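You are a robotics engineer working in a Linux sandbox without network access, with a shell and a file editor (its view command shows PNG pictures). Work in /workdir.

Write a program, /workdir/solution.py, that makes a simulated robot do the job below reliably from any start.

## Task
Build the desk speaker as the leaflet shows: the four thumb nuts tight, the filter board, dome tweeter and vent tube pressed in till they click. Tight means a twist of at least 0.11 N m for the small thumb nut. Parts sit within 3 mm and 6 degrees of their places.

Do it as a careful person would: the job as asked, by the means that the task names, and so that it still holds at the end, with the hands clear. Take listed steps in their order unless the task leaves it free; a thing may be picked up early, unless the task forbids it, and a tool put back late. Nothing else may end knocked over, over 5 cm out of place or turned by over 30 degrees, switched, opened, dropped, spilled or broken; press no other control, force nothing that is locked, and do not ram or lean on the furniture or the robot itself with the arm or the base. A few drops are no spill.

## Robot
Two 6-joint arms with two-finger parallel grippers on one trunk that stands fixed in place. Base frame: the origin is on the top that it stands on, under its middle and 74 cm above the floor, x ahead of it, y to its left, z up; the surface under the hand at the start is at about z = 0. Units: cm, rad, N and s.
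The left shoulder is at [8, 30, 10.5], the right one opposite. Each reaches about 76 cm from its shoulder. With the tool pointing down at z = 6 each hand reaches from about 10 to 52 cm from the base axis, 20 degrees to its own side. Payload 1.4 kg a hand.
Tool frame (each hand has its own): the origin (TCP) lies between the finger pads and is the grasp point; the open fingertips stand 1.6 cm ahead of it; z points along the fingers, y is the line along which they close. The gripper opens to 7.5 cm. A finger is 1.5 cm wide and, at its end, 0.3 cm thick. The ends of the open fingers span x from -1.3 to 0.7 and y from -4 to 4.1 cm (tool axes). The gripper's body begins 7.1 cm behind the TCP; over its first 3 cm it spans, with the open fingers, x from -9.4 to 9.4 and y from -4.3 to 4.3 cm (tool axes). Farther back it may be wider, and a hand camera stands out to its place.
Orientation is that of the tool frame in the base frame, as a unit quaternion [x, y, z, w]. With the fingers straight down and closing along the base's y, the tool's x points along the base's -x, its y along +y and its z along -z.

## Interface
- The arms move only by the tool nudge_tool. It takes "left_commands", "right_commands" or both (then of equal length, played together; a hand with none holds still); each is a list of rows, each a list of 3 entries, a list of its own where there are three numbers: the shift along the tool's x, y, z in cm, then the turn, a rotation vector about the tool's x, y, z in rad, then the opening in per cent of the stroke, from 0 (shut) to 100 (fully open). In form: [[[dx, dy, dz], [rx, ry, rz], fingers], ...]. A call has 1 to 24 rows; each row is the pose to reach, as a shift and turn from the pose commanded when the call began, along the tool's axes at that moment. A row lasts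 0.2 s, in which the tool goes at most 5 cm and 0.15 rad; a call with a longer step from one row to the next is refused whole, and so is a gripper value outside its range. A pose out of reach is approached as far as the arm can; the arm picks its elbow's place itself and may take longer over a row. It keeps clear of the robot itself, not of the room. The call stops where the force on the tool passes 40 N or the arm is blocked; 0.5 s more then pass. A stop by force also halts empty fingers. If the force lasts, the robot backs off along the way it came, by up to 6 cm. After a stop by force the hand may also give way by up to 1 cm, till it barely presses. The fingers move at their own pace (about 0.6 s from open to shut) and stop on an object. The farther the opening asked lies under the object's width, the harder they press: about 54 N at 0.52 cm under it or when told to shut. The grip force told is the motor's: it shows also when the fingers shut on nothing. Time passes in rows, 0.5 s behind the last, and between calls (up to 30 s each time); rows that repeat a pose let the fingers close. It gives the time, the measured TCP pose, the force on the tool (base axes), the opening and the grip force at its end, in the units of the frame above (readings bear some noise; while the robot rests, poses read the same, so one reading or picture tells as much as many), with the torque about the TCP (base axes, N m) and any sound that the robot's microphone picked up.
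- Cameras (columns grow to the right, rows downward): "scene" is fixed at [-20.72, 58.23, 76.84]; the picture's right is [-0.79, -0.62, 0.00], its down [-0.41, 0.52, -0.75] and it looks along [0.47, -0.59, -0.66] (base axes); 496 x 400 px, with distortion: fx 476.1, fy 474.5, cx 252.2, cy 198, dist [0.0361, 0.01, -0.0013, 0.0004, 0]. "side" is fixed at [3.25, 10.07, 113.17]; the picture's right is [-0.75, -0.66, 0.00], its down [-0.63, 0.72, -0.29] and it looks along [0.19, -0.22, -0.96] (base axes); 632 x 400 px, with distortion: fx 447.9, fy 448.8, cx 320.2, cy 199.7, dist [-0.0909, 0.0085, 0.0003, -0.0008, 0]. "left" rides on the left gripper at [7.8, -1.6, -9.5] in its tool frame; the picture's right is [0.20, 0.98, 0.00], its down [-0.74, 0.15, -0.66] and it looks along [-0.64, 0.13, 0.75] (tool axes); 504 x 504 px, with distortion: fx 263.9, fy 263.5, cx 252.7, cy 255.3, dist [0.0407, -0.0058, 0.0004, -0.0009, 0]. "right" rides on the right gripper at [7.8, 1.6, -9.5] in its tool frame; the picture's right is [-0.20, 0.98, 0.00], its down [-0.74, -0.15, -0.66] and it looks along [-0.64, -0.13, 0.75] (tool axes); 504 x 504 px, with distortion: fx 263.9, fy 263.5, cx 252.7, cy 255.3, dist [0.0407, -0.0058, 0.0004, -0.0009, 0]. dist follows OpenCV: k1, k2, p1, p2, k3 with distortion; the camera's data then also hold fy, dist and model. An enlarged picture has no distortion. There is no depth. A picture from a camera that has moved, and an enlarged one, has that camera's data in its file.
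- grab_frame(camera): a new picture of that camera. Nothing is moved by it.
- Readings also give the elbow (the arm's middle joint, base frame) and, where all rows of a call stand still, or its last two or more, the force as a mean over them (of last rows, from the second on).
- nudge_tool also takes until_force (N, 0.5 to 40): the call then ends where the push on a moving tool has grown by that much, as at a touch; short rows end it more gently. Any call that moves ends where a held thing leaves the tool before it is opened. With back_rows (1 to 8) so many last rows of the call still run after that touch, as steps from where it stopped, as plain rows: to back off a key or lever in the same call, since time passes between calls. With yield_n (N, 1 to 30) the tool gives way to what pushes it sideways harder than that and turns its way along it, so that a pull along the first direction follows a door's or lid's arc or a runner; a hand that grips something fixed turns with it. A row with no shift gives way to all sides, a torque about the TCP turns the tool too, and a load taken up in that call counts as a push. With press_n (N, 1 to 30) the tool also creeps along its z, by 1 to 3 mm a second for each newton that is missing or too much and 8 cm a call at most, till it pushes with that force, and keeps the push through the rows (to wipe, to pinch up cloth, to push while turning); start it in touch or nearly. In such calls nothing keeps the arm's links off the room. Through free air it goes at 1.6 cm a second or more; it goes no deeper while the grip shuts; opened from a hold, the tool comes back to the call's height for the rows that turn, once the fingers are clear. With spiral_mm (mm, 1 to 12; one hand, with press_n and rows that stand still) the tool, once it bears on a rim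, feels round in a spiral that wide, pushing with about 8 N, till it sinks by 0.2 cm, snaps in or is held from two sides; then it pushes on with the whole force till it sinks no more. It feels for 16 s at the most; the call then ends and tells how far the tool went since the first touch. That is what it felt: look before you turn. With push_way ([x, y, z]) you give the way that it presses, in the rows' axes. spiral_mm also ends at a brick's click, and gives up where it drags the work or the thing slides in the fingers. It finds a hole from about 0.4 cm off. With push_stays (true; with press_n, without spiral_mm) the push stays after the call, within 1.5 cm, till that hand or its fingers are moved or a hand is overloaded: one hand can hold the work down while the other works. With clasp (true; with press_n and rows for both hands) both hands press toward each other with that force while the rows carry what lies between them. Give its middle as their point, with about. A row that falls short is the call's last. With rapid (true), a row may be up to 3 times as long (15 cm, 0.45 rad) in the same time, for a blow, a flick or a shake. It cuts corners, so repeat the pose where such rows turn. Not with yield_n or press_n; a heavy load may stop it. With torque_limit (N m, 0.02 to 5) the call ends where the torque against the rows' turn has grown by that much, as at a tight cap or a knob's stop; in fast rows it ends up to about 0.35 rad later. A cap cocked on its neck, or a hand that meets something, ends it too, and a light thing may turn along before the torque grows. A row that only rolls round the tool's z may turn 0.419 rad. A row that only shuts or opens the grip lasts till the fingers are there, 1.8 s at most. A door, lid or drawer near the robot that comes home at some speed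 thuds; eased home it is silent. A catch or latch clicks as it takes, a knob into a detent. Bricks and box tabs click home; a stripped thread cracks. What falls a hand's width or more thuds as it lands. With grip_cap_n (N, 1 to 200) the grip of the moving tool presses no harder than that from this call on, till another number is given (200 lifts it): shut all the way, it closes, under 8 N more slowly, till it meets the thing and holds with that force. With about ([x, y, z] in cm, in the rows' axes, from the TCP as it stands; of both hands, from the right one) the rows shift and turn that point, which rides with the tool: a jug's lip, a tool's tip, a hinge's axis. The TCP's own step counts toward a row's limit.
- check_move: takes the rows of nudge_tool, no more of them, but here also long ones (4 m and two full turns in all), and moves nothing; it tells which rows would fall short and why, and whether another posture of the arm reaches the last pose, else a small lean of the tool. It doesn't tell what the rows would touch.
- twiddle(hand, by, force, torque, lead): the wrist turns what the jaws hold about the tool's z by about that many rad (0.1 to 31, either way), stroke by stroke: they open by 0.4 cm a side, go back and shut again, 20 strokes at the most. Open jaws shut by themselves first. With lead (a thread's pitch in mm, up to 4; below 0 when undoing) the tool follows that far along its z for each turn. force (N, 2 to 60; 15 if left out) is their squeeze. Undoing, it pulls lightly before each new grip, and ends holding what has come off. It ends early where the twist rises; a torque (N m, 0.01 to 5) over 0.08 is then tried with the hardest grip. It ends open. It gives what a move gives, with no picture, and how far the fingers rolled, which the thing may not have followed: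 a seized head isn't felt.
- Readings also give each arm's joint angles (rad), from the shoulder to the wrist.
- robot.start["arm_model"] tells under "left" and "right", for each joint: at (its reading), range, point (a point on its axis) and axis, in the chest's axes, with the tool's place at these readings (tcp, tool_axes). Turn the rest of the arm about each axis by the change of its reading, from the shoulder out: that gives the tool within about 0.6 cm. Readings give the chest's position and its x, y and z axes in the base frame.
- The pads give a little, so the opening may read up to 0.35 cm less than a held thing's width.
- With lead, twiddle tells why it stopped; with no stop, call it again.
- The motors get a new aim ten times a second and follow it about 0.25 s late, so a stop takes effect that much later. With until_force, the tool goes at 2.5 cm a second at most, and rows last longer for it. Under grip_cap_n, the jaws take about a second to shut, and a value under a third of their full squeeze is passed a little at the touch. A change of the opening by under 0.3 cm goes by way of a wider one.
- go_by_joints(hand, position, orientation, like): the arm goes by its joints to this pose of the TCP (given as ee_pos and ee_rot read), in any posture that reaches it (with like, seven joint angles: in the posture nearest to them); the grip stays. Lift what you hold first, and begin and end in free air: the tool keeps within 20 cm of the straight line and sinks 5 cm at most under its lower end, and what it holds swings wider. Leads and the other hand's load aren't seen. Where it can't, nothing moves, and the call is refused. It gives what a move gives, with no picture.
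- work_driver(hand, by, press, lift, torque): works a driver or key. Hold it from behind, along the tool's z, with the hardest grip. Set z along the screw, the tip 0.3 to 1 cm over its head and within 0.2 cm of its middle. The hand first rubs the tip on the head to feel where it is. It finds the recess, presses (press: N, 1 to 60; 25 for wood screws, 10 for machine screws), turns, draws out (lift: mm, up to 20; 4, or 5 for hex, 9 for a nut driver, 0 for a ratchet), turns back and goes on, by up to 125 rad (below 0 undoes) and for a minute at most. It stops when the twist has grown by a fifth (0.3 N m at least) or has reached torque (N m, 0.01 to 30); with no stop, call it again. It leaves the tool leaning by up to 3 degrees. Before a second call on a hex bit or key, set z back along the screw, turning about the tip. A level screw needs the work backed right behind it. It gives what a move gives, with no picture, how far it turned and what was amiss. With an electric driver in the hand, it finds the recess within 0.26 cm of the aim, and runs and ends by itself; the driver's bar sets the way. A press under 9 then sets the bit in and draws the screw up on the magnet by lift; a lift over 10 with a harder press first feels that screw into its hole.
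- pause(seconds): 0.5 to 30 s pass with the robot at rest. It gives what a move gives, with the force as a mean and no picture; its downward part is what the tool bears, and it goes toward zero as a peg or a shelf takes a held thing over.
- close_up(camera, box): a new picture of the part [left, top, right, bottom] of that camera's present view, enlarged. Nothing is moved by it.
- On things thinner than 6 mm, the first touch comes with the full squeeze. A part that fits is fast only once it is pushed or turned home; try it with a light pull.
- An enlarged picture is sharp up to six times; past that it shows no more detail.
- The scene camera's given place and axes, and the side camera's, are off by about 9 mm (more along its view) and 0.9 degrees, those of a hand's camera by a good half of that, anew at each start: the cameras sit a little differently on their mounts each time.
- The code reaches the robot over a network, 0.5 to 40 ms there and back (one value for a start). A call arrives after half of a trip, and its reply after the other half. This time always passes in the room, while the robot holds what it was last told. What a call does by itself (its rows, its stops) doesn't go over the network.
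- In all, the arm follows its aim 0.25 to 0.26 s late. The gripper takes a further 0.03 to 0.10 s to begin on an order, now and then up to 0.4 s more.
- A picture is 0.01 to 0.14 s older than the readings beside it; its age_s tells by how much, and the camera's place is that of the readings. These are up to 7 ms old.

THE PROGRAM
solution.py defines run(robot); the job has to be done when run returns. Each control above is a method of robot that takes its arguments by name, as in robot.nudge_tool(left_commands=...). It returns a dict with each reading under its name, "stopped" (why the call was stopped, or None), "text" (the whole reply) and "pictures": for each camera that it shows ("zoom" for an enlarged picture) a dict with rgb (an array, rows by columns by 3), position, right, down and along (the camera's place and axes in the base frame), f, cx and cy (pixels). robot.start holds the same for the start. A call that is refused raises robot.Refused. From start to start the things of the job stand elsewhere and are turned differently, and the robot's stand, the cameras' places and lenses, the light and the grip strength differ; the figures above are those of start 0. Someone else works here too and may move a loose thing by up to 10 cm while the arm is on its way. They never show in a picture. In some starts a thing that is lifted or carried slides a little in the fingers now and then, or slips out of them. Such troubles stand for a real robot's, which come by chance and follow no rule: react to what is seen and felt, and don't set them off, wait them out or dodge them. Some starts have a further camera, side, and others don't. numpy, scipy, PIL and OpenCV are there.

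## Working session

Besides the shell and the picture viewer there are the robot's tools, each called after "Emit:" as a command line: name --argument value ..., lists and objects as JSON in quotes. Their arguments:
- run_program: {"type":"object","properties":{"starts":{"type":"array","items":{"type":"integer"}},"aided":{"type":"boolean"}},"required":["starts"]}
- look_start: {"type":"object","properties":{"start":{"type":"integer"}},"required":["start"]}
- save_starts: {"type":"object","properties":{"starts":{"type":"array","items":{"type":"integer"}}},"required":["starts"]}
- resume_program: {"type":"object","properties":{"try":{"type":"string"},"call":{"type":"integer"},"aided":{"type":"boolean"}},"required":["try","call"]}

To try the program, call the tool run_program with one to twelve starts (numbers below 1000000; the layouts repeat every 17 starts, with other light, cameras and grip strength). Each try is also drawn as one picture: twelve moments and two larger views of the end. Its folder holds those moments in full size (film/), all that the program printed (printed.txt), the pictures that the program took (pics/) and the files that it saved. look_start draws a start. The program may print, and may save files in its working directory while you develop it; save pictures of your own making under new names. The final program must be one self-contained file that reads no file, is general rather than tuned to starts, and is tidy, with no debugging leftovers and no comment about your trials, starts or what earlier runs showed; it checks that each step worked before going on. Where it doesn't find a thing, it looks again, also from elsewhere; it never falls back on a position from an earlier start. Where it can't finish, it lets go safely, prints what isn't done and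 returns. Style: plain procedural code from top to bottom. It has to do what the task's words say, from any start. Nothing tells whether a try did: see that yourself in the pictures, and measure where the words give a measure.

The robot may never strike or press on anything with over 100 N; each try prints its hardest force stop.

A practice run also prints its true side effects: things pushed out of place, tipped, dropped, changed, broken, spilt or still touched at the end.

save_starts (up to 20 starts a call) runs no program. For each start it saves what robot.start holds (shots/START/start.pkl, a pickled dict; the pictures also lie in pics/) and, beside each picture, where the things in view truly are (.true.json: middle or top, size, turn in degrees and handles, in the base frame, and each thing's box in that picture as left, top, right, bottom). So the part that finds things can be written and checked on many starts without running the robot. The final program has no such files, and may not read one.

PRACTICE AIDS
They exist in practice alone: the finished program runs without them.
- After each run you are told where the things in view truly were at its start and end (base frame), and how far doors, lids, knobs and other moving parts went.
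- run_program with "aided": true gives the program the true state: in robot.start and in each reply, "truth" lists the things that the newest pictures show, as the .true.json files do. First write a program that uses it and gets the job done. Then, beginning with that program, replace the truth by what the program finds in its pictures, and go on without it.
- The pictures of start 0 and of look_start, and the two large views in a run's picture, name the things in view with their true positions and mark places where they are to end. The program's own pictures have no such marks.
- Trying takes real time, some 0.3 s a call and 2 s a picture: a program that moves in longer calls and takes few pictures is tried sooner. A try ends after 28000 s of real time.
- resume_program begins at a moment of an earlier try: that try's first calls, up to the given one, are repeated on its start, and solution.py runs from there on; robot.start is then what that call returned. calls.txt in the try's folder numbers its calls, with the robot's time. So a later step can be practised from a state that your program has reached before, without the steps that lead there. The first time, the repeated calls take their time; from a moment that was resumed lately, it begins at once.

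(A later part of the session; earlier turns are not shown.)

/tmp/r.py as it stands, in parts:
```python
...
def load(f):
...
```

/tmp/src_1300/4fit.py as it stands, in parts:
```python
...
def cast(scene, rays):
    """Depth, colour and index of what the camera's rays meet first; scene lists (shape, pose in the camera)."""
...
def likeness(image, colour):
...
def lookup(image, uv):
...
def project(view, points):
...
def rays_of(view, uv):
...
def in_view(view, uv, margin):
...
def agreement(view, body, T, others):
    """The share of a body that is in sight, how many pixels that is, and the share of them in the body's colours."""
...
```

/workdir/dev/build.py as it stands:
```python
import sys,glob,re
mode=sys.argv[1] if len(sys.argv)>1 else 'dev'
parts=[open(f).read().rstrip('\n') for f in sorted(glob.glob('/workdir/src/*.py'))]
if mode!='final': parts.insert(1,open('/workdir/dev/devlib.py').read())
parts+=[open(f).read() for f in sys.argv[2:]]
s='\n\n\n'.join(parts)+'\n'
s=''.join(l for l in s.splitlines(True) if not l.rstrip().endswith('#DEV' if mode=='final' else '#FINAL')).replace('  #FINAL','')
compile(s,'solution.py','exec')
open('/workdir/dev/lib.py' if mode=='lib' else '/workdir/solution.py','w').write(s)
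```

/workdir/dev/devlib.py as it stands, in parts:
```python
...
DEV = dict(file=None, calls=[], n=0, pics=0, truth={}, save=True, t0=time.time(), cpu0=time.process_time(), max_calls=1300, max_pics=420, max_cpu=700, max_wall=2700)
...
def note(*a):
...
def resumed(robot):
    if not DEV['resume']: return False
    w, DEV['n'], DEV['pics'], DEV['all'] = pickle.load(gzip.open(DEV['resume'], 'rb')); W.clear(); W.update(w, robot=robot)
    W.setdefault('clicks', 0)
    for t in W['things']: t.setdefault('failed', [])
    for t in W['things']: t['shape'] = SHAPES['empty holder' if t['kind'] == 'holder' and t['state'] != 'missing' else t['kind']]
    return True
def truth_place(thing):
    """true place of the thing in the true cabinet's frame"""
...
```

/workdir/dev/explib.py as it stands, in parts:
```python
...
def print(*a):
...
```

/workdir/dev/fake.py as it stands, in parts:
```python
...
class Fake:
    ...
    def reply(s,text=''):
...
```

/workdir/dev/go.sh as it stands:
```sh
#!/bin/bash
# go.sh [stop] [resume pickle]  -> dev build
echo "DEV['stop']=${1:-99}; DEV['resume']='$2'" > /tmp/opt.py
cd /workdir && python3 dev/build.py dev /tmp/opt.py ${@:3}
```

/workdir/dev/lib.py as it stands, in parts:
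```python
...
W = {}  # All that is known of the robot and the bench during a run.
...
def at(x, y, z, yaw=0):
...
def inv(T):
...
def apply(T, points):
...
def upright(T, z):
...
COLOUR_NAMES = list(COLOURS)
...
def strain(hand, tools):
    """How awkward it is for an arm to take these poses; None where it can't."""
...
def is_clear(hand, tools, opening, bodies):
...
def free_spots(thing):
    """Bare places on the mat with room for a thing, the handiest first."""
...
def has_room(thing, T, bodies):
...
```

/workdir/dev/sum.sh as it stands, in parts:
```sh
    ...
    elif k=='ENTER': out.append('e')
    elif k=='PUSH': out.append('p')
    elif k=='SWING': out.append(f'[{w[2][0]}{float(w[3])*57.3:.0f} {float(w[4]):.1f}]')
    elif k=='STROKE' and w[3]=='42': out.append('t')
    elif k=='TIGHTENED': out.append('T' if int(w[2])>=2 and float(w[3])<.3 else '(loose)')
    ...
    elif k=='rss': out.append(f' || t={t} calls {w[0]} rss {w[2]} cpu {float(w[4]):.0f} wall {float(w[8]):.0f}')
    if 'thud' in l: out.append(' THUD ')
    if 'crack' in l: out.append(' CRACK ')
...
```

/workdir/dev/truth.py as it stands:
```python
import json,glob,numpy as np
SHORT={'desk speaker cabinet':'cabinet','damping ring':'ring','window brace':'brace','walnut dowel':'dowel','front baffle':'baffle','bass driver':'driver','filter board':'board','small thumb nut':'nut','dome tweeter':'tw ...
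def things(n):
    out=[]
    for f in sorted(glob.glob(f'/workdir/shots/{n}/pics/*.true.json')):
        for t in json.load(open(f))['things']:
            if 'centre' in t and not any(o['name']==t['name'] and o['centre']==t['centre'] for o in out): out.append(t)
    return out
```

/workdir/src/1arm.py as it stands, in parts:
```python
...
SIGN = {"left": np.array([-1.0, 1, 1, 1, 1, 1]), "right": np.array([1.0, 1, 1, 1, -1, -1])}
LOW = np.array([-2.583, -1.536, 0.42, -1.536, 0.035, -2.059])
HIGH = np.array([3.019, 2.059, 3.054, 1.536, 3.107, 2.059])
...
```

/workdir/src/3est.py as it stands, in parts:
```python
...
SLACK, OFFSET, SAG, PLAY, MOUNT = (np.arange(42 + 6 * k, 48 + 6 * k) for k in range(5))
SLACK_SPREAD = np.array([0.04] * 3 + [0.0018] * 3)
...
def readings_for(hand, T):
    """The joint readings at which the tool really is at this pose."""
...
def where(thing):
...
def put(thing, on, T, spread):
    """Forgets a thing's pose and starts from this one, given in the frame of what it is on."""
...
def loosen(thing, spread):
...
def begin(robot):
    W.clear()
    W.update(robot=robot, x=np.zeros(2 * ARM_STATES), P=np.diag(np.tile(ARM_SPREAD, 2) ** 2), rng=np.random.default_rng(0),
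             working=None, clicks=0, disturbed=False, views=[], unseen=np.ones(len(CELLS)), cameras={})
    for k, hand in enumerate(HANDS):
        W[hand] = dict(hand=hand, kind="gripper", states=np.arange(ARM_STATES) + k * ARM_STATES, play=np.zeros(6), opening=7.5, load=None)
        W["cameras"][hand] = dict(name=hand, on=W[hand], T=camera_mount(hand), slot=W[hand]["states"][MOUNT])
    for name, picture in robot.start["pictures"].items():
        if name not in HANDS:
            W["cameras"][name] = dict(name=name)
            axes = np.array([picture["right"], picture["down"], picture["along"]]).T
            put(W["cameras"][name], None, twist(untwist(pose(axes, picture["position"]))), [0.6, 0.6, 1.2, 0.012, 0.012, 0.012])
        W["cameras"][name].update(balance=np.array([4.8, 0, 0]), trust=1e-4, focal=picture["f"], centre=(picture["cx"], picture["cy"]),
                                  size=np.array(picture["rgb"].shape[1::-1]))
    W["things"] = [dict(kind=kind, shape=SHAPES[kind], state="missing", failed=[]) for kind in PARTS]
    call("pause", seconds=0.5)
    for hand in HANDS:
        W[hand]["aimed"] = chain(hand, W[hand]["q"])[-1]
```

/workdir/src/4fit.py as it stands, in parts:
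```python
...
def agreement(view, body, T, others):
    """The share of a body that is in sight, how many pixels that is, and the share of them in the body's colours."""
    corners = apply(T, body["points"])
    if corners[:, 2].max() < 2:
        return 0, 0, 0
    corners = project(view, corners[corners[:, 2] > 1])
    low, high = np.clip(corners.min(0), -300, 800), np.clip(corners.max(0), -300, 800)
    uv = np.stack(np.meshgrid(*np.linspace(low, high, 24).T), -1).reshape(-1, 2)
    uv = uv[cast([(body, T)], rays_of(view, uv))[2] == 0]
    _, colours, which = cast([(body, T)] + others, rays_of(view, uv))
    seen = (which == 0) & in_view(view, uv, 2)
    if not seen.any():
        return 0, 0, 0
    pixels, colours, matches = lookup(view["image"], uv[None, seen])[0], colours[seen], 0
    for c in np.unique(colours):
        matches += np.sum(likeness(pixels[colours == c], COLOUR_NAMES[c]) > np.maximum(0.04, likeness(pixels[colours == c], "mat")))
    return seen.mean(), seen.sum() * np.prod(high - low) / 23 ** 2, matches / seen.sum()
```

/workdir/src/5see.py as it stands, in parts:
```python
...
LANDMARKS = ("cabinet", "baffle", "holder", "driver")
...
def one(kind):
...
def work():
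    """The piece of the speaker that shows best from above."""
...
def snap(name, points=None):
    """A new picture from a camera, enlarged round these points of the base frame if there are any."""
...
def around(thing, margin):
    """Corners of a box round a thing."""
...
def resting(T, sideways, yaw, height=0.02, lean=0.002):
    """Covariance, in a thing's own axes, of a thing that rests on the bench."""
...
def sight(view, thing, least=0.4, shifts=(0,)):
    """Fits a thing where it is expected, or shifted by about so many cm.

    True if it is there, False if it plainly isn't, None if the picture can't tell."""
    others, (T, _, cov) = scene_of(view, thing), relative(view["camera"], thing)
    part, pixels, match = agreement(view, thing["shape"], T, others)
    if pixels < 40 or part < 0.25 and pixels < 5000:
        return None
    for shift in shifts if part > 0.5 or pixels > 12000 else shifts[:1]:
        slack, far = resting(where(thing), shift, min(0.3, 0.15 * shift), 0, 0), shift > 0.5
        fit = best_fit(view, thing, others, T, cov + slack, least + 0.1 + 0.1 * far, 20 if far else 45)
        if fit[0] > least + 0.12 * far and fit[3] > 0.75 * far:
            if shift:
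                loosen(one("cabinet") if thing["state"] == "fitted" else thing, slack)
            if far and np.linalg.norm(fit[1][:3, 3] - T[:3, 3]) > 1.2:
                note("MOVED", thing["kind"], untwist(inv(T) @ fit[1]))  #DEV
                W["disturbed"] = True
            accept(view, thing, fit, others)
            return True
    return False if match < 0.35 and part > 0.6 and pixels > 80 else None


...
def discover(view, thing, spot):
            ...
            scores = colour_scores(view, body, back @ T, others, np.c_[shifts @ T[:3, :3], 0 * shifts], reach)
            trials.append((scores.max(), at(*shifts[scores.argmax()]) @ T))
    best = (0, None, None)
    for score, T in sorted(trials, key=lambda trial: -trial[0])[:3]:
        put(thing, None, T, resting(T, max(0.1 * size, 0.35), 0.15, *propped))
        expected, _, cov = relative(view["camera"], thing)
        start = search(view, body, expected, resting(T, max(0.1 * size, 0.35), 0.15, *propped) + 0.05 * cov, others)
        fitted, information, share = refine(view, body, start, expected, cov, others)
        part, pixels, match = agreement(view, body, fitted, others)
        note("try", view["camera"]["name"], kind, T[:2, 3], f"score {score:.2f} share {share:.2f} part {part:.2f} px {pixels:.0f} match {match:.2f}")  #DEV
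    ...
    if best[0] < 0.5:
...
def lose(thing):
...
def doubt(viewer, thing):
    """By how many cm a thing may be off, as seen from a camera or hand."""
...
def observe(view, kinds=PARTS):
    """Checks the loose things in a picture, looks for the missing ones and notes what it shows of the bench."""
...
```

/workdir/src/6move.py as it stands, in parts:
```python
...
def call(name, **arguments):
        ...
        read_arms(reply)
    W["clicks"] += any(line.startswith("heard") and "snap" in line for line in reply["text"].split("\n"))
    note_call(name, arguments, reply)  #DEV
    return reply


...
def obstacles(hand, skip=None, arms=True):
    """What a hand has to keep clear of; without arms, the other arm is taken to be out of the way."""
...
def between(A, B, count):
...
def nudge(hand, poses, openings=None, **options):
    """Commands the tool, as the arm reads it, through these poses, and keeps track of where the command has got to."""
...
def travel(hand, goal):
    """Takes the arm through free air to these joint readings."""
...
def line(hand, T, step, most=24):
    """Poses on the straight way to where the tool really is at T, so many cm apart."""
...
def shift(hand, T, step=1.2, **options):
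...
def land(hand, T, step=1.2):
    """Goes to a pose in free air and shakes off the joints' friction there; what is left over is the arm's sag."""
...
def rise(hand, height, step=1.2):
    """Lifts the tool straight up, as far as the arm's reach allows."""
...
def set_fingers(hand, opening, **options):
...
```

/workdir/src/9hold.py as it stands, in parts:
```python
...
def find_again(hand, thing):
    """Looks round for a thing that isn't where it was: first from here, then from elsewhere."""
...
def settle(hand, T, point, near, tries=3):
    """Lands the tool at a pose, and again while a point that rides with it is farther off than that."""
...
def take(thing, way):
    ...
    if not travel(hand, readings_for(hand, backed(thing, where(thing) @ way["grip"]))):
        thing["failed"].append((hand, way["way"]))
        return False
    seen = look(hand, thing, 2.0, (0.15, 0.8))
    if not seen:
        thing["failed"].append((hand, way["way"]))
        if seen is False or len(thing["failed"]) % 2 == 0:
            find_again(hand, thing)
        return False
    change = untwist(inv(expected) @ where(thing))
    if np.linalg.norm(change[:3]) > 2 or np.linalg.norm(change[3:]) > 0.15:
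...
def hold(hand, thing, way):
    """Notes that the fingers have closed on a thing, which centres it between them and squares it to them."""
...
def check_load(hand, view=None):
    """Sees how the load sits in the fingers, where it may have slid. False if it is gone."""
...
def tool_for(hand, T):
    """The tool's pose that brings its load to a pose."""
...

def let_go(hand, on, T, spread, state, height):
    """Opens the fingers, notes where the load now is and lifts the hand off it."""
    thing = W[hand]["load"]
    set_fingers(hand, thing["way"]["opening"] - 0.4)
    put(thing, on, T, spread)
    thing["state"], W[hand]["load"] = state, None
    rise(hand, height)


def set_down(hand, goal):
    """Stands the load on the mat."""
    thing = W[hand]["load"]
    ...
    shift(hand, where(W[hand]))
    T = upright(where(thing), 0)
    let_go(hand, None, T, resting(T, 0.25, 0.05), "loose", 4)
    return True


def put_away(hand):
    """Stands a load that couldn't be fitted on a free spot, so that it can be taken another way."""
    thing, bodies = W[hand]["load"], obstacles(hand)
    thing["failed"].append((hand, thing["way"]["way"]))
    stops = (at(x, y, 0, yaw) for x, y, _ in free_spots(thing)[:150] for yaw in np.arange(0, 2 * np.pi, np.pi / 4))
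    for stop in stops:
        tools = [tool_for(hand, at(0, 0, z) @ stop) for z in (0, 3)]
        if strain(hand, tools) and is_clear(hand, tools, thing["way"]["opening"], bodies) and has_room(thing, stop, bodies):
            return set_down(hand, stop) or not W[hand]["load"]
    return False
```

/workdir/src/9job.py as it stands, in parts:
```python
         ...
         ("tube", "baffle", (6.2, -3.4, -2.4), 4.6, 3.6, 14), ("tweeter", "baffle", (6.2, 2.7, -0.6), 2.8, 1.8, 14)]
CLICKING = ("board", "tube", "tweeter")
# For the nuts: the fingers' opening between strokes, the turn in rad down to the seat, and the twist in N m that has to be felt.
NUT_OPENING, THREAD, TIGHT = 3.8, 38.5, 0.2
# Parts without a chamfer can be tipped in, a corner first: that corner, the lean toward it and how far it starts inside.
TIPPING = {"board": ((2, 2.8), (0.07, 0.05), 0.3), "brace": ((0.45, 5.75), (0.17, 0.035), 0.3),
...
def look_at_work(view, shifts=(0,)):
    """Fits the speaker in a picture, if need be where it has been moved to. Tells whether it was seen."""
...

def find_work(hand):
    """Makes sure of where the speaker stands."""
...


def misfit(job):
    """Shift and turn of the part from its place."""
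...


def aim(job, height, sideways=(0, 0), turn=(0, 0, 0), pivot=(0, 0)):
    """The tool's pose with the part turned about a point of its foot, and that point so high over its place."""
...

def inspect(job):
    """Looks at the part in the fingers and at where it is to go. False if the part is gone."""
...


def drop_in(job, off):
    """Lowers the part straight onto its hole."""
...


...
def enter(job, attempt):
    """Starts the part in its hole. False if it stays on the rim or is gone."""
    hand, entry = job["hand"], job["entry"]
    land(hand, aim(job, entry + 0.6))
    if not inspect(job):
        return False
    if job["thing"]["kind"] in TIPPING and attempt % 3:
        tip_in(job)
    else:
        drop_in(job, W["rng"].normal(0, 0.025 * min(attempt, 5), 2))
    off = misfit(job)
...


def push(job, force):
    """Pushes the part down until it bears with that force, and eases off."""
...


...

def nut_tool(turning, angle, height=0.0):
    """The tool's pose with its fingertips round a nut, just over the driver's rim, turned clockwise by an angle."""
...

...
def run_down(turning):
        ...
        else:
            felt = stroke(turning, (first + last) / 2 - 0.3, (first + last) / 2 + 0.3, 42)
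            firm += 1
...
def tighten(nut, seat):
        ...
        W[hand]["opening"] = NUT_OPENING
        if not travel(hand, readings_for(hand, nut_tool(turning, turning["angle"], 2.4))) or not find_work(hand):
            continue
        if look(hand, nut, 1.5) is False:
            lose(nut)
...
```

```bash
cd /workdir; cp -r src /tmp/src_014; python3 - <<'P'
import re
def sub(f,a,b,n=1):
    s=open(f).read(); assert s.count(a)>=1,(f,a); assert n!=1 or s.count(a)==1,(f,a,s.count(a)); open(f,'w').write(s.replace(a,b))
sub('src/1arm.py','-1.536, 0.42, -1.536','-1.536, 0.5, -1.536')
sub('src/3est.py','clicks=0','clicked=False')
sub('src/6move.py','''    W["clicks"] += any(line.startswith("heard") and "snap" in line for line in reply["text"].split("\\n"))
''','''    heard = str(reply.get("heard"))
    if "snap" in heard or "pop" in heard:
        W["clicked"] = "pop" not in heard
''')
# absence needs the background to show
sub('src/4fit.py','''    """The share of a body that is in sight, how many pixels that is, and the share of them in the body's colours."""''',
'''    """The share of a body that is in sight, how many pixels that is, and the shares of them in its colours and in those behind it."""''')
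sub('src/4fit.py','        return 0, 0, 0\n','        return 0, 0, 0, 0\n',2)
sub('src/4fit.py','''    pixels, colours, matches = lookup(view["image"], uv[None, seen])[0], colours[seen], 0
    for c in np.unique(colours):
        matches += np.sum(likeness(pixels[colours == c], COLOUR_NAMES[c]) > np.maximum(0.04, likeness(pixels[colours == c], "mat")))
    return seen.mean(), seen.sum() * np.prod(high - low) / 23 ** 2, matches / seen.sum()''',
'''    pixels = lookup(view["image"], uv[None, seen])[0]
    like = np.array([likeness(pixels, name) for name in COLOUR_NAMES])
    own, behind = (like[c, np.arange(len(pixels))] for c in (colours[seen], cast(others, rays_of(view, uv[seen]))[1]))
    area = seen.sum() * np.prod(high - low) / 23 ** 2
    return seen.mean(), area, np.mean(own > np.maximum(0.04, like[0])), np.mean(behind > np.maximum(0.04, own))''')
sub('src/5see.py','''    part, pixels, match = agreement(view, thing["shape"], T, others)''','''    part, pixels, match, behind = agreement(view, thing["shape"], T, others)''')
sub('src/5see.py','''    return False if match < 0.35 and part > 0.6 and pixels > 80 else None''','''    return False if match < 0.35 and behind > 0.45 and part > 0.6 and pixels > 80 else None''')
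sub('src/5see.py','''        part, pixels, match = agreement(view, body, fitted, others)''','''        part, pixels, match, _ = agreement(view, body, fitted, others)''')
# taking blind
sub('src/9hold.py','''    if not seen:
        thing["failed"].append((hand, way["way"]))
        if seen is False or len(thing["failed"]) % 2 == 0:
            find_again(hand, thing)
        return False
''','''    if seen is None:
        observe(snap(hand), LANDMARKS)
    if seen is False or thing["state"] == "missing" or seen is None and (thing["kind"] in LANDMARKS or doubt(arm, thing) > 0.4):
        thing["failed"].append((hand, way["way"]))
        find_again(hand, thing)
        return False
''')
sub('src/9hold.py','''        thing["failed"].append((hand, way["way"]))
        return False
    hold(hand, thing, way)''','''        thing["failed"].append((hand, way["way"]))
        if not seen:
            find_again(hand, thing)
        return False
    thing["origin"] = where(thing)
    hold(hand, thing, way)''')
sub('src/9hold.py','''def let_go(hand, on, T, spread, state, height):
    """Opens the fingers, notes where the load now is and lifts the hand off it."""
    thing = W[hand]["load"]
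    set_fingers(hand, thing["way"]["opening"] - 0.4)
    put(thing, on, T, spread)
    thing["state"], W[hand]["load"] = state, None
    rise(hand, height)
''','''def let_go(hand, height):
    """Opens the fingers and lifts the hand off its load."""
    thing = W[hand]["load"]
    set_fingers(hand, thing["way"]["opening"] - 0.4)
    put(thing, None, where(thing), [0.1] * 3 + [0.01] * 3)
    thing["state"], W[hand]["load"] = "loose", None
    rise(hand, height)
''')
sub('src/9hold.py','''    """Stands the load on the mat."""''','''    """Stands the load on the bench."""''')
sub('src/9hold.py','''    T = upright(where(thing), 0)
    let_go(hand, None, T, resting(T, 0.25, 0.05), "loose", 4)
''','''    let_go(hand, 4)
    T = upright(where(thing), goal[2, 3])
    put(thing, None, T, resting(T, 0.25, 0.05, *((0.3, 0.03) if goal[2, 3] > 0.3 else ())))
''')
sub('src/9hold.py','''    """Stands a load that couldn't be fitted on a free spot, so that it can be taken another way."""
    thing, bodies = W[hand]["load"], obstacles(hand)
    thing["failed"].append((hand, thing["way"]["way"]))
    stops = (at(x, y, 0, yaw) for x, y, _ in free_spots(thing)[:150] for yaw in np.arange(0, 2 * np.pi, np.pi / 4))
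    for stop in stops:
        tools = [tool_for(hand, at(0, 0, z) @ stop) for z in (0, 3)]
        if strain(hand, tools) and is_clear(hand, tools, thing["way"]["opening"], bodies) and has_room(thing, stop, bodies):
            return set_down(hand, stop) or not W[hand]["load"]
    return False''','''    """Stands a load that couldn't be fitted on a free spot, or else where it came from, so that it can be taken another way."""
    thing, bodies = W[hand]["load"], obstacles(hand)
    thing["failed"].append((hand, thing["way"]["way"]))
    stops = (at(x, y, 0, yaw) for x, y, _ in free_spots(thing)[:150] for yaw in np.arange(0, 2 * np.pi, np.pi / 4))
    for stop in stops:
        tools = [tool_for(hand, at(0, 0, z) @ stop) for z in (0, 3)]
        if strain(hand, tools) and is_clear(hand, tools, thing["way"]["opening"], bodies) and has_room(thing, stop, bodies):
            if set_down(hand, stop) or not W[hand]["load"]:
                return True
            break
    return set_down(hand, thing["origin"]) or not W[hand]["load"]''')

s=open('src/9job.py').read()
a=s.index('def find_work'); b=s.index('def misfit')
s=s[:a]+'''def other_views(hand, margin):
    """Enlarged pictures of the speaker from the other cameras that have it in view."""
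    for name, camera in W["cameras"].items():
        middle = apply(inv(where(camera)) @ where(work()), work()["shape"]["middle"])
        if name != hand and middle[2] > 10 and in_view(camera, project(camera, middle), 20):
            yield snap(name, around(work(), margin))


def find_work(hand):
    """Makes sure of where the speaker stands, with the other cameras if the hand's own can't tell."""
    return look_at_work(snap(hand), (0.1, 1, 5)) or any(look_at_work(view, (0.1, 1, 5)) for view in other_views(hand, 9))


'''+s[b:]
a=s.index('def inspect'); b=s.index('def drop_in')
s=s[:a]+'''def inspect(job, thorough):
    """Looks at the part in the fingers and at where it is to go. False if the part is gone."""
    view = snap(job["hand"], around(job["thing"], 1.5))
    seen = look_at_work(view)
    if not check_load(job["hand"], view):
        return False
    for view in other_views(job["hand"], 2.5) if thorough and not seen else ():
        if look_at_work(view, (0.1, 1)):
            loosen(dict(slot=W[job["hand"]]["states"][SLACK]), 3 * SLACK_SPREAD)
            sight(view, job["thing"])
    return True


'''+s[b:]
s=s.replace('''    land(hand, aim(job, entry + 0.6))
    if not inspect(job):
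        return False''','''    land(hand, aim(job, entry + 0.6))
    if attempt in (2, 5):
        find_work(hand)
    if not inspect(job, attempt > 0):
        return False''').replace('0.025 * min(attempt, 5)','0.035 * max(0, min(attempt - 1, 4))')
a=s.index('def push(job'); b=s.index('def nut_tool')
s=s[:a]+'''def bear_down(hand, T, force):
    """Pushes down past a pose until the tool bears with that force, and eases off short of pulling."""
    left = shift(hand, at(0, 0, -0.3 - force / 7) @ T, 0.5, until_force=force)[hand + "_ft_force"][2]
    if left > 7:
        nudge(hand, between(W[hand]["aimed"], at(0, 0, (left - 4) / 9) @ W[hand]["aimed"], 3))


def press_on(job, force):
    """Presses on the part's top with the fingertips. Returns how high over its place they stopped."""
    hand, thing, way = job["hand"], job["thing"], job["thing"]["way"]
    top, inset = TOPS[thing["kind"]]
    T = where(job["host"]) @ job["place"] @ at(0, 0, top - way["way"][0][2]) @ way["grip"]
    set_fingers(hand, max(0.1, way["width"] - inset))
    settle(hand, at(0, 0, max(0, misfit(job)[2]) + 0.6) @ T, (0, 0, 1.6), 0.12, 2)
    bear_down(hand, T, force)
    height = where(W[hand])[2, 3] - T[2, 3]
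    note("PRESS", thing["kind"], force, height, W["clicked"])  #DEV
    shift(hand, at(0, 0, 1.2) @ T, 0.6)
    set_fingers(hand, way["opening"] - 0.4)
    rise(hand, max(0, job["high"] - top + way["way"][0][2] - 1.2))
    return height


def find_placed(job, height, dropped):
    """Looks for the part about so high over its place, and round about if it isn't there or has fallen."""
    thing, host = job["thing"], job["host"]
    put(thing, host, job["place"] @ at(0, 0, height), [0.03, 0.03, 0.3, 0.01, 0.01, 0.01])
    view = snap(job["hand"], around(thing, 2.5))
    look_at_work(view)
    seen = sight(view, thing)
    if seen is False or dropped and not seen:
        put(thing, host, job["place"] @ at(0, 0, job["entry"] / 2), [0.7, 0.7, 0.2 + job["entry"] / 2, 0.1, 0.1, 0.15])
        seen = sight(view, thing, 0.5) or seen
        if not seen:
            put(thing, host, job["place"], [0.03, 0.03, 0.3, 0.01, 0.01, 0.01])
    return seen


def seat(job, height, dropped):
    """Checks a part that is over its place and out of the fingers, and presses it home if need be. Tells whether it is home."""
    thing, kind = job["thing"], job["thing"]["kind"]
    thing["state"] = "loose"
    for presses in range(4):
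        seen, off = find_placed(job, max(height, 0), dropped and not presses), misfit(job)
        note("PLACED", kind, seen, off[:3], np.degrees(off[3:]), W["clicked"], truth_place(thing))  #DEV
        clicked = W["clicked"] and kind in CLICKING
        if not clicked and (seen is False or not seen and (height < -0.8 or dropped and kind not in TOPS)):
            lose(thing)
            break
        if not clicked and (np.linalg.norm(off[:2]) > 0.3 or off[2] > job["entry"] + 0.3):
            break
        if kind in CLICKING:
            home = (presses or off[2] < 0.07) if clicked else presses > 1 and seen and off[2] < 0.05
        else:
            home = off[2] < 0.5 if presses or kind not in TOPS else seen and off[2] < 0.15
        if home:
            put(thing, job["host"], job["place"], [0.03, 0.03, 0.05, 0.003, 0.003, 0.01])
            thing["state"] = "fitted"
        if home or presses == 3 or kind not in TOPS:
            break
        height = press_on(job, job["force"] + 4 + 7 * presses)
    return thing["state"] == "fitted"


def insert(hand, step, place):
    """Brings the load over its place and seats it. False if it isn't there in the end."""
    kind, host, _, high, entry, force = step
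    job = dict(hand=hand, thing=W[hand]["load"], host=one(host), place=place, high=high, entry=entry, force=force)
    W["clicked"] = False
    for _ in range(3):
        above = aim(job, high)
        if not travel(hand, readings_for(hand, above)):
            return False
        find_work(hand)
        if not check_load(hand) or np.linalg.norm(aim(job, high)[:3, 3] - above[:3, 3]) < 1:
            break
    if high - entry > 2 and W[hand]["load"]:
        land(hand, aim(job, high))
    for attempt in range(8):
        if W[hand]["load"] and enter(job, attempt):
            bear_down(hand, aim(job, 0), force)
            if misfit(job)[2] > 0.9 and inspect(job, False):
                bear_down(hand, aim(job, 0), 1.5 * force)
            if W[hand]["load"]:
                height = misfit(job)[2]
                note("PUSH", kind, misfit(job)[:3], np.degrees(misfit(job)[3:]))  #DEV
                let_go(hand, high)
                return seat(job, height / 2, False)
        if not W[hand]["load"]:
            rise(hand, max(0, high - entry))
            set_fingers(hand, job["thing"]["way"]["opening"])
            return seat(job, 0, True)
        shift(hand, aim(job, entry + 0.6, misfit(job)[:2]), 0.6)
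    shift(hand, aim(job, high))
    return False


'''+s[b:]
s=s.replace('''CLICKING = ("board", "tube", "tweeter")
''','''CLICKING = ("board", "tube", "tweeter")
# Where the fingertips can press a part home: the height of its top, and by how much they open less than for its grip.
TOPS = {"board": (2.6, 0.9), "ring": (2.2, 1.5), "brace": (5.9, 0.9), "dowel": (3.0, 0.9), "baffle": (1.2, 1.4), "tube": (4.5, 0.85), "tweeter": (2.7, 1.0)}
''')
s=s.replace('''(first + last) / 2 + 0.3, 42)''','''(first + last) / 2 + 0.3, min(54, 42 + 4 * firm))''')
s=s.replace('''        if not travel(hand, readings_for(hand, nut_tool(turning, turning["angle"], 2.4))) or not find_work(hand):
            continue
''','''        if not travel(hand, readings_for(hand, nut_tool(turning, turning["angle"], 2.4))):
            continue
        find_work(hand)
''')
open('src/9job.py','w').write(s)
sub('dev/devlib.py',"W.setdefault('clicks', 0)","W.setdefault('clicked', False)")
sub('dev/sum.sh',"elif k=='PUSH': out.append('p')","elif k=='PUSH': out.append('p')\n    elif k=='PRESS': out.append('!')")
sub('dev/sum.sh',"k=='STROKE' and w[3]=='42'","k=='STROKE' and w[3]!='22'")
sub('dev/sum.sh',"    if 'thud' in l","    if 'heard: pop' in l: out.append(' POP ')\n    if 'thud' in l")
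P
cat dev/fake.py; cat /tmp/t1.py; cat /tmp/p.py
```

```text
# A kinematic stand-in for smoke tests: no physics, sightings always succeed without changing anything.
import sys,pickle,gzip,time; sys.path.insert(0,'/workdir/dev')
import lib; from lib import *
lib.DEV['file']=sys.stdout; lib.DEV['save']=False; lib.DEV['max_pics']=lib.DEV['max_calls']=10**6
class Fake:
    class Refused(Exception): pass
    def __init__(s,start): s.start=start; s.t=0; s.C={}; s.gap={}; s.rows=0
    def sync(s):
        for h in HANDS: s.C[h]=chain(h,W[h]['q'])[-1]; s.gap[h]=W[h]['gap']; W[h]['aimed']=s.C[h].copy()
    def reply(s,text=''):
        r=dict(time=s.t,text='time\n'+text,stopped=None,pictures={})
        for h in HANDS:
            r.update({h+'_ee_pos':s.C[h][:3,3],h+'_joint angles':np.insert(joint_angles(h,s.C[h]),2,0),h+'_finger_gap':s.gap[h],h+'_grasp_force':0,h+'_ft_force':[0,0,0],h+'_moment':[0,0,.3]})
        return r
    def pause(s,seconds):
        if not s.C:
            for h in HANDS: s.C[h]=chain(h,np.delete(np.array(s.start[h+'_joint angles'],float),2))[-1]; s.gap[h]=7.5
        return s.reply()
    def nudge_tool(s,left_commands=None,right_commands=None,**o):
        h='left' if left_commands else 'right'; rows=left_commands or right_commands; assert len(rows)<=24
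        prev=np.eye(4); k=3 if o.get('rapid') else 1
        for r in rows:
            T=twist(np.r_[r[0],r[1]]); d=untwist(inv(prev)@T); prev=T; assert 0<=r[2]<=100
            assert np.linalg.norm(d[:3])<=5*k and np.linalg.norm(d[3:])<=.15*k,d
            q=joint_angles(h,s.C[h]@T)
            if joint_room(q)<-0.01: print('!!! beyond limits',h,q)
        s.C[h]=s.C[h]@T; s.t+=.2*len(rows)+.5; s.gap[h]=r[2]*.075 or s.width
        return s.reply('heard: snap' if 'until_force' in o else '')
    width=1.7
def blind():
    lib.snap=lambda *a:dict(); lib.sight=lambda *a,**k:True; lib.observe=lambda *a:None
    lib.check_load=lambda *a:True
    _take=lib.take
    def take(thing,way): W['robot'].width=way['width']-.1; return _take(thing,way)
    lib.take=take
def from_ck(f):
    w=pickle.load(gzip.open(f,'rb'))[0]; W.clear(); W.update(w); W.setdefault('disturbed',False); W['robot']=Fake(None); W['robot'].sync(); blind(); map_bench()
    for t in W['things']: t['shape']=SHAPES['empty holder' if t['kind']=='holder' and t['state']!='missing' else t['kind']]; t['failed']=[]
def why(hand,q,points=None,bodies=None):
    points=riding_points(hand) if points is None else points; bodies=bodies or obstacles(hand)
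    fr=true_chain(hand,q)[0]; rid=np.c_[apply(fr[-1],points[:,:3]),points[:,3]]; balls=arm_points(fr); out=[]
    for nm,p,l in(('tool',rid,3),('arm',balls,7)):
        d=distances(p,[],l)-p[:,3]; out.append((d.min(),nm,'tall',p[d.argmin(),:3].round(0)))
        d=p[:,2]-p[:,3]; out.append((d.min(),nm,'floor',p[d.argmin(),:3].round(0)))
        T0=W['to tall']; W['to tall']=T0*0+99
        for k,b in enumerate(bodies):
            d=distances(p,[b],l)-p[:,3]; out.append((d.min(),nm,next((n for n,s in SHAPES.items() if len(s['points'])==len(b[0]['points'])),k),p[d.argmin(),:3].round(0)))
        W['to tall']=T0
    return [(round(float(o[0]),1),)+o[1:] for o in sorted(out,key=lambda o:o[0])[:2]]
class Stop(BaseException): pass
def stop_at_no_route():
    _route=lib.route
    def route(hand,goal):
        p=_route(hand,goal)
        if p is None:
            q=W[hand]['q']; print('NO ROUTE',hand,W[hand]['load'] and W[hand]['load']['kind'],where(W[hand])[:3,3].round(0),q,'->',where(dict(hand=hand,q=goal))[:3,3].round(0),goal); print('  start',why(hand,q)); print('  goal',why(hand,goal))
            pickle.dump(({a:b for a,b in W.items() if a!='robot'},hand,goal),open(f'/tmp/noroute{lib.START}.pkl','wb')); raise Stop
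        return p
    lib.route=route
import sys; sys.path.insert(0,'/workdir/dev')
from fake import *
for s in sys.argv[1:]:
    from_ck(f'/workdir/runs/012_start{s}/ck0.pkl'); lib.DEV['file']=open(f'/tmp/fake{s}.txt','w'); out=[]
    for k,step in enumerate(STEPS):
        t=time.time(); ok=lib.do_step(step); out.append(f"{step[0][:3]}{'' if ok else '!!'}{time.time()-t:.0f}")
    lib.clear_hands(); print(s,*out,W['robot'].t,flush=True)
# offline planner test on the true layouts
import sys,pickle,time; sys.path.insert(0,'/workdir/dev')
import lib; from lib import *
from truth import things, SHORT
lib.DEV['file']=open('/dev/null','w')
class R: pass
JOBS=[("board",6.2,0,1.2,7),("ring",-4.6,0,1.2,7),("brace",1.8,0,1.2,7)]+[("dowel",10.3*a,5.8*b,5.4,3) for a,b in CORNERS]+[("baffle",0,0,7.2,2.5),("driver",-4.6,0,4.78,5.5)]+[("nut",-4.6+3.32*a,3.32*b,8.8,2) for a,b in CORNERS]+[("tube",6.2,-3.4,4.8,4.6),("tweeter",6.2,2.7,6.6,2.8)]
for n in map(int,sys.argv[1:]):
    r=R(); r.start=pickle.load(open(f'/workdir/shots/{n}/start.pkl','rb')); begin(r)
    for name in W['cameras']:
        v=develop(name,r.start['pictures'][name])
    for t in things(n):
        k=SHORT.get(t['name'])
        if not k: continue
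        th=next((x for x in W['things'] if x['kind']==k and x['state']=='missing'),None)
        if th is None: continue
        c=t['centre']; yaw=np.radians(t['yaw'])
        put(th,None,at(c[0],c[1],{'brace':.6,'baffle':1.2}.get(k,0),yaw),[.01]*6); th['state']='loose'
        if k=='brace':
            th['T']=at(c[0],c[1],.6,yaw+np.pi/2*0)
            h=one('holder'); put(h,None,at(c[0],c[1],0,yaw),[.01]*6); h.update(state='loose',shape=SHAPES['empty holder'])
    for name in W['cameras']:
        v=develop(name,r.start['pictures'][name]); note_bench(v,unexplained(v))
    out=[]; t0=time.time()
    for k,x,y,z,h in JOBS:
        th=next((t for t in known('loose') if t['kind']==k),None)
        if th is None: out.append(k[:3]+'?'); continue
        goal=where(one('cabinet'))@at(x,y,z); p=plan(th,goal,h); s=k[:3]+':'
        if p and not p['final']:
            s+=f"{p['hand'][0]}{np.degrees(p['way'][1]):.0f}>"; put(th,None,p['goal'],[.01]*6); p=plan(th,goal,h)
        s+=f"{p['hand'][0]}{np.degrees(p['way'][1]):.0f}"+(f"g{GRIPS[k].index(p['way'][0])}" if len(GRIPS[k])>1 else '') if p else 'FAIL'
        out.append(s); put(th,one('cabinet'),at(x,y,z),[.01]*6); th['state']='fitted'
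    print(n,*out,f"{time.time()-t0:.0f}s",flush=True)
```

```bash
cd /workdir; python3 dev/build.py lib; sed -i 's/^class R: pass/from fake import Fake\nlib.DEV["file"]=open("\/dev\/null","w")/; s/r=R(); r.start=pickle.load(open(f.\/workdir\/shots\/{n}\/start.pkl.,.rb.)); begin(r)/r=Fake(pickle.load(open(f"\/workdir\/shots\/{n}\/start.pkl","rb"))); begin(r)/' /tmp/p.py; (python3 /tmp/p.py 0 1 2 3 4 5 6 7 8 > /tmp/pa.txt 2>&1 &  python3 /tmp/p.py 9 10 11 12 13 14 15 16 > /tmp/pb.txt 2>&1; wait); cat /tmp/pa.txt /tmp/pb.txt; python3 - <<'P'
import sys; sys.path.insert(0,'/workdir/dev')
from truth import things, SHORT
import numpy as np
for n in (2,13,9):
    print(n,[(SHORT.get(t['name'],t['name']),t['centre'][:2],t['yaw'],int(min(np.hypot(t['centre'][0]-6,t['centre'][1]-y) for y in (30,-30)))) for t in things(n) if 'centre' in t])
P
ls shots/2/pics shots/13/pics; python3 dev/mont.py /tmp/a.png 2 1.3 shots/2/pics/*scene.png shots/13/pics/*scene.png shots/2/pics/*side.png shots/13/pics/*side.png
```

```text
0 boa:r16g0 rin:r16 bra:r0 dow:r8 dow:r0 dow:r0 dow? baf:l8g0 dri:r8 nut:r0 nut:r8 nut:r0 nut:r0 tub:r8 twe:r16 3s
1 boa:l8g0 rin:l24 bra:l0 dow:l24 dow:l8 dow:l0 dow:l8 baf:l16g2 dri:l8 nut:r32>l0 nut:l16 nut:l24 nut:r32 tub:l0 twe:l0 3s
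2 boa:r-24>l16g2 rin:l24 bra:l16 dow? dow? dow? dow? baf:r32>l40g0 dri:FAIL nut:l24 nut:l40 nut? nut? tub:l24 twe:FAIL 15s
3 boa:r16g0 rin:r0 bra:r0 dow:r0 dow:r0 dow:l0 dow:r8 baf:l8g0 dri:r16 nut:r0 nut:r0 nut:r0 nut:r0 tub:r16 twe:l0 3s
4 boa:l0g0 rin:r16>l8 bra:l0 dow:l32 dow:l24 dow:l-8 dow:l24 baf:l40g0 dri:l0 nut:l32 nut:l0 nut:l0 nut:l8 tub:l0 twe:l0 5s
5 boa:l16g0 rin:r16 bra:r0 dow:r8 dow:r24 dow:r8 dow? baf:l8g0 dri:l0 nut:r8 nut:r16 nut:r24 nut:r8 tub:r8 twe:l8 3s
6 boa:r16g2 rin:r24 bra:r0 dow:r16 dow:r8 dow:l8 dow:r16 baf:l8g0 dri:l8 nut:r0 nut:r0 nut:r0 nut:r8 tub:r16 twe:l0 3s
7 boa:r24>r0g2 rin:r16 bra:r0 dow:r0 dow:r0 dow:r0 dow:r8 baf:l8g2 dri:l8 nut:r0 nut:r16 nut:r0 nut:r0 tub:r8 twe:l8 4s
8 boa:r8>l0g0 rin:l24 bra:l0 dow:l0 dow:l0 dow? dow? baf:l8g3 dri:l0 nut:l32 nut:l0 nut:l0 nut:l32 tub:l8 twe:l0 3s
9 boa:l0g2 rin:l0 bra:l0 dow:l8 dow:l-16 dow:l0 dow:l0 baf:l24>l8g0 dri:l0 nut:l8 nut:l24 nut:l16 nut:l32 tub:l16 twe:l24 4s
10 boa:r0>l0g1 rin:r24 bra:l0 dow:l0 dow:l24 dow:l16 dow:l8 baf:l16g1 dri:l0 nut:r16 nut:r24 nut:l0 nut:l0 tub:l8 twe:l8 5s
11 boa:r24>l0g0 rin:r24>l8 bra:l0 dow:l0 dow:l0 dow:l8 dow:l0 baf:l16g0 dri:l0 nut:l0 nut:l0 nut:l0 nut:l16 tub:l0 twe:l0 5s
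12 boa:r16g0 rin:l24 bra:l0 dow:r48 dow:l0 dow:l0 dow:l16 baf:l24g0 dri:l0 nut:l16 nut:l32 nut:l0 nut:l16 tub:l0 twe:l0 2s
13 boa:r0>r24g0 rin:r8 bra:FAIL dow:r24 dow:r16 dow:r40 dow:FAIL baf:FAIL dri:l40 nut:r-24 nut:r8 nut:r24 nut:r16 tub:r32 twe:FAIL 73s
14 boa:l0g1 rin:l0 bra:l0 dow:r24 dow:l0 dow:l32 dow:l0 baf:l8g1 dri:l0 nut:r40 nut:l-8 nut:l16 nut:l0 tub:l8 twe:l0 2s
15 boa:l0g1 rin:l24 bra:l0 dow:r24 dow:l0 dow:l40 dow:l0 baf:l32g1 dri:l0 nut:r32 nut:l0 nut:r40 nut:l16 tub:l8 twe:l0 2s
16 boa:l8g0 rin:r0>l8 bra:l0 dow:l8 dow:l24 dow:r24 dow:l0 baf:l16g0 dri:l0 nut:l32 nut:l0 nut:l32 nut? tub:r40 twe:l0 3s
2 [('cabinet', [48.5, 15.0], -72.0, 45), ('ring', [14.2, -22.1], -116.0, 11), ('brace', [29.5, 0.0], -180.0, 38), ('baffle', [65.6, -12.6], -178.0, 62), ('driver', [75.5, 7.5], 177.0, 73), ('board', [1.8, -14.6], 146.0, 15), ('nut', [34.2, -15.0], -163.0, 31), ('nut', [43.8, -16.7], 66.0, 40), ('tweeter', [81.4, -26.4], -70.0, 75), ('tube', [49.4, -2.6], -136.0, 51)]
13 [('cabinet', [47.0, -12.4], 1.0, 44), ('ring', [6.5, -10.2], 40.0, 19), ('brace', [24.5, -5.0], -180.0, 31), ('dowel', [48.6, 2.6], 142.0, 50), ('dowel', [26.7, 13.7], -84.0, 26), ('dowel', [-5.7, -4.6], 29.0, 27), ('dowel', [35.1, -23.6], 78.0, 29), ('baffle', [73.7, -18.0], -180.0, 68), ('driver', [55.7, 15.4], -154.0, 51), ('board', [26.9, -20.1], 177.0, 23), ('nut', [-1.2, -25.6], -175.0, 8), ('nut', [30.5, 3.1], -65.0, 36), ('nut', [31.1, -7.5], 156.0, 33), ('nut', [10.8, 8.8], 86.0, 21), ('tweeter', [70.4, -5.6], 103.0, 68), ('tube', [20.3, -19.1], -163.0, 17)]
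9 [('cabinet', [19.0, 20.4], -128.0, 16), ('ring', [2.4, -16.1], -146.0, 14), ('brace', [17.3, -3.9], -135.0, 28), ('dowel', [15.2, -14.9], -114.0, 17), ('dowel', [6.5, -3.4], 27.0, 26), ('dowel', [29.1, -5.7], -28.0, 33), ('dowel', [26.6, 13.2], -25.0, 26), ('baffle', [67.1, 22.8], -34.0, 61), ('driver', [34.9, 34.9], 32.0, 29), ('board', [34.2, 11.1], -48.0, 33), ('nut', [35.3, -7.3], 30.0, 37), ('nut', [19.5, -21.7], -50.0, 15), ('nut', [28.0, -15.3], -78.0, 26), ('nut', [18.0, -26.0], -176.0, 12), ('tweeter', [58.7, 39.8], 147.0, 53), ('tube', [42.5, -0.1], -144.0, 47)]
shots/13/pics:
000_left.json
000_left.png
000_left.true.json
000_right.json
000_right.png
000_right.true.json
000_scene.json
000_scene.png
000_scene.true.json
000_side.json
000_side.png
000_side.true.json

shots/2/pics:
000_left.json
000_left.png
000_left.true.json
000_right.json
000_right.png
000_right.true.json
000_scene.json
000_scene.png
000_scene.true.json
000_side.json
000_side.png
000_side.true.json
```

View /tmp/a.png

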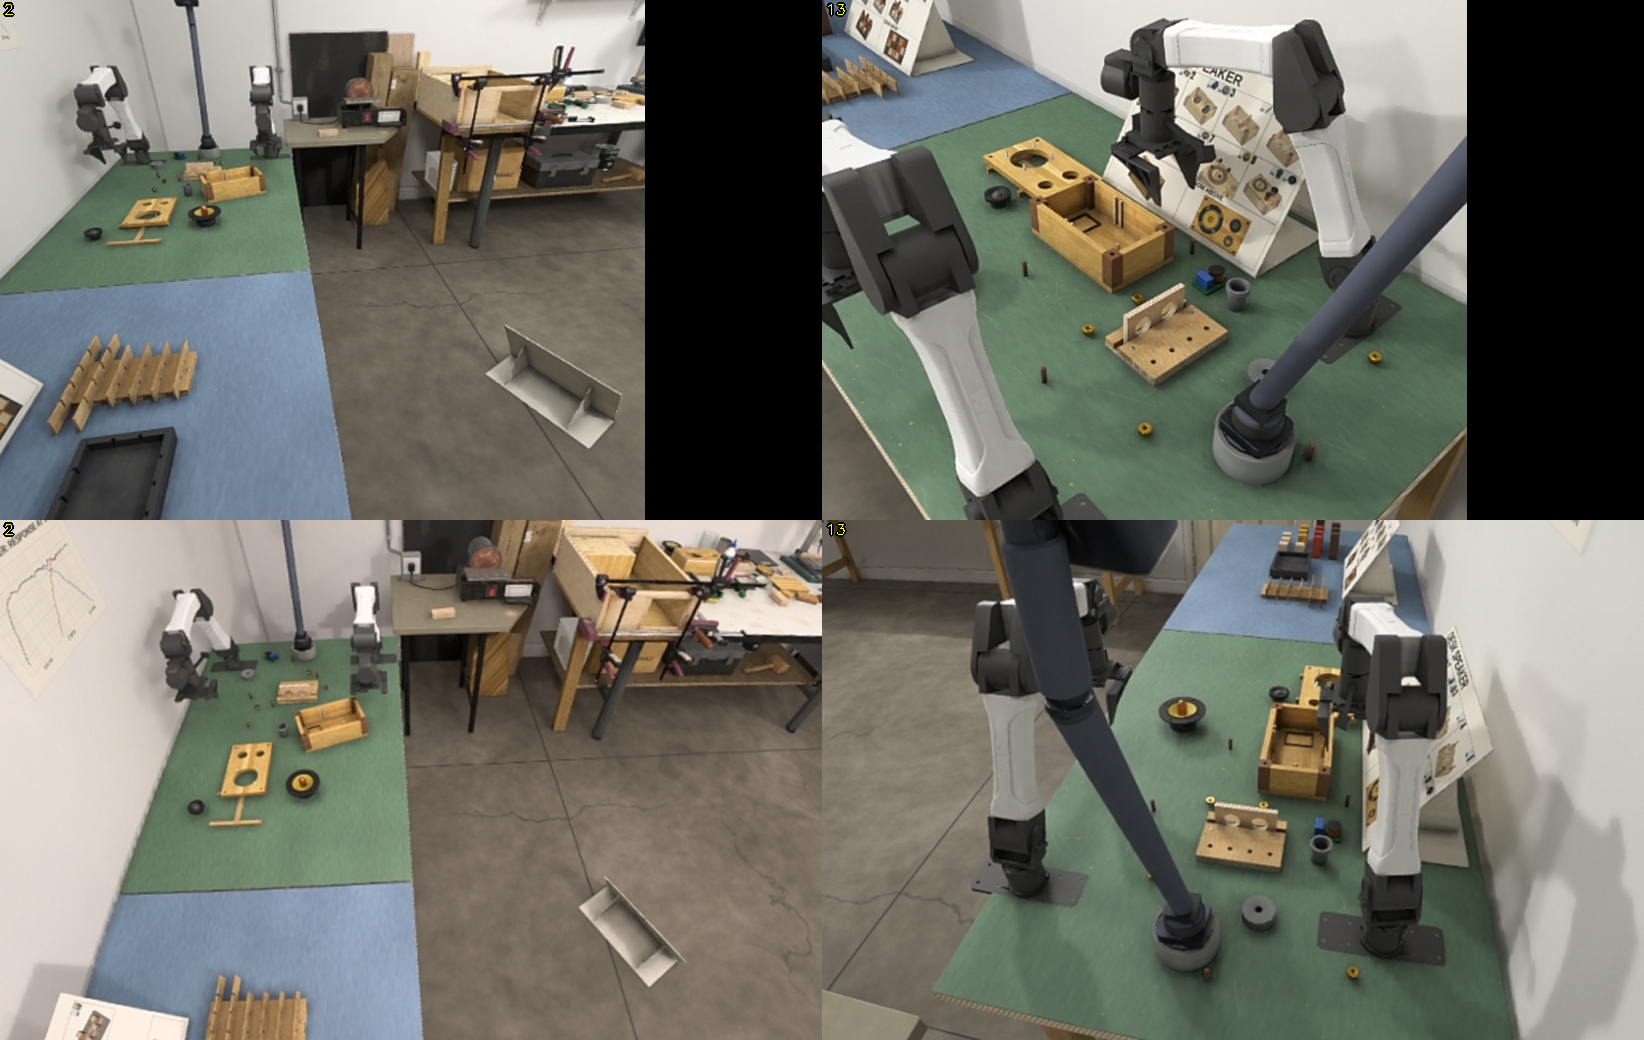

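```bash
cd /workdir; python3 - <<'P'
s=open('dev/fake.py').read()
s=s.replace("r=dict(time=s.t,","r=dict(heard='snap' if 'snap' in text else None,time=s.t,")
open('dev/fake.py','w').write(s)
P
python3 dev/build.py lib; timeout 500 python3 /tmp/t1.py 5; grep -E "PLACED|PRESS" /tmp/fake5.txt | head -30
cat > /tmp/sk.py <<'P'
DEV['skip']={s:tuple(range(2,15)) for s in (19,30,36,47)}
DEV['skip'].update({s:(1,2,8,9,10,11,12) for s in (54,56,65,77,78,72,75,68)})
P
dev/go.sh 99 "" /tmp/sk.py; python3 -c "import ast;ast.parse(open('/workdir/solution.py').read())"
```

```text
[0] leaflet 1.7024419 (array([55.,  6.]), np.float64(0.0))
5 boa0 rin0 bra0 dow0 dow0 dow0 dow!!5 baf0 dri0 nut1 nut1 nut2 nut2 tub0 twe0 709.1999999999992
[13] PLACED board True [ 0. -0. -0.] [-0. -0.  0.] True 
[27] PLACED ring True [ 0.  0. -0.] [ 0. -0.  0.] True 
[39] PLACED brace True [ 0. -0. -0.] [0. 0. 0.] True 
[51] PLACED dowel True [-0.  0. -0.] [-0. -0.  0.] True 
[63] PLACED dowel True [-0. -0. -0.] [-0.  0.  0.] True 
[75] PLACED dowel True [ 0.  0. -0.] [-0. -0.  0.] True 
[110] PLACED baffle True [ 0. -0. -0.] [-0.  0.  0.] True 
[123] PLACED driver True [ 0. -0.  0.] [ 0. -0.  0.] True 
[136] PLACED nut True [-0. -0. -0.] [-0.  0.  0.] True 
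[166] PLACED nut True [-0. -0.  0.] [-0. -0.  0.] True 
[196] PLACED nut True [-0. -0. -0.] [ 0. -0.  0.] True 
[227] PLACED nut True [-0.  0.  0.] [-0. -0. -0.] True 
[258] PLACED tube True [ 0.  0. -0.] [0. 0. 0.] True 
[271] PLACED tweeter True [-0. -0.  0.] [-0. -0. -0.] True 
```

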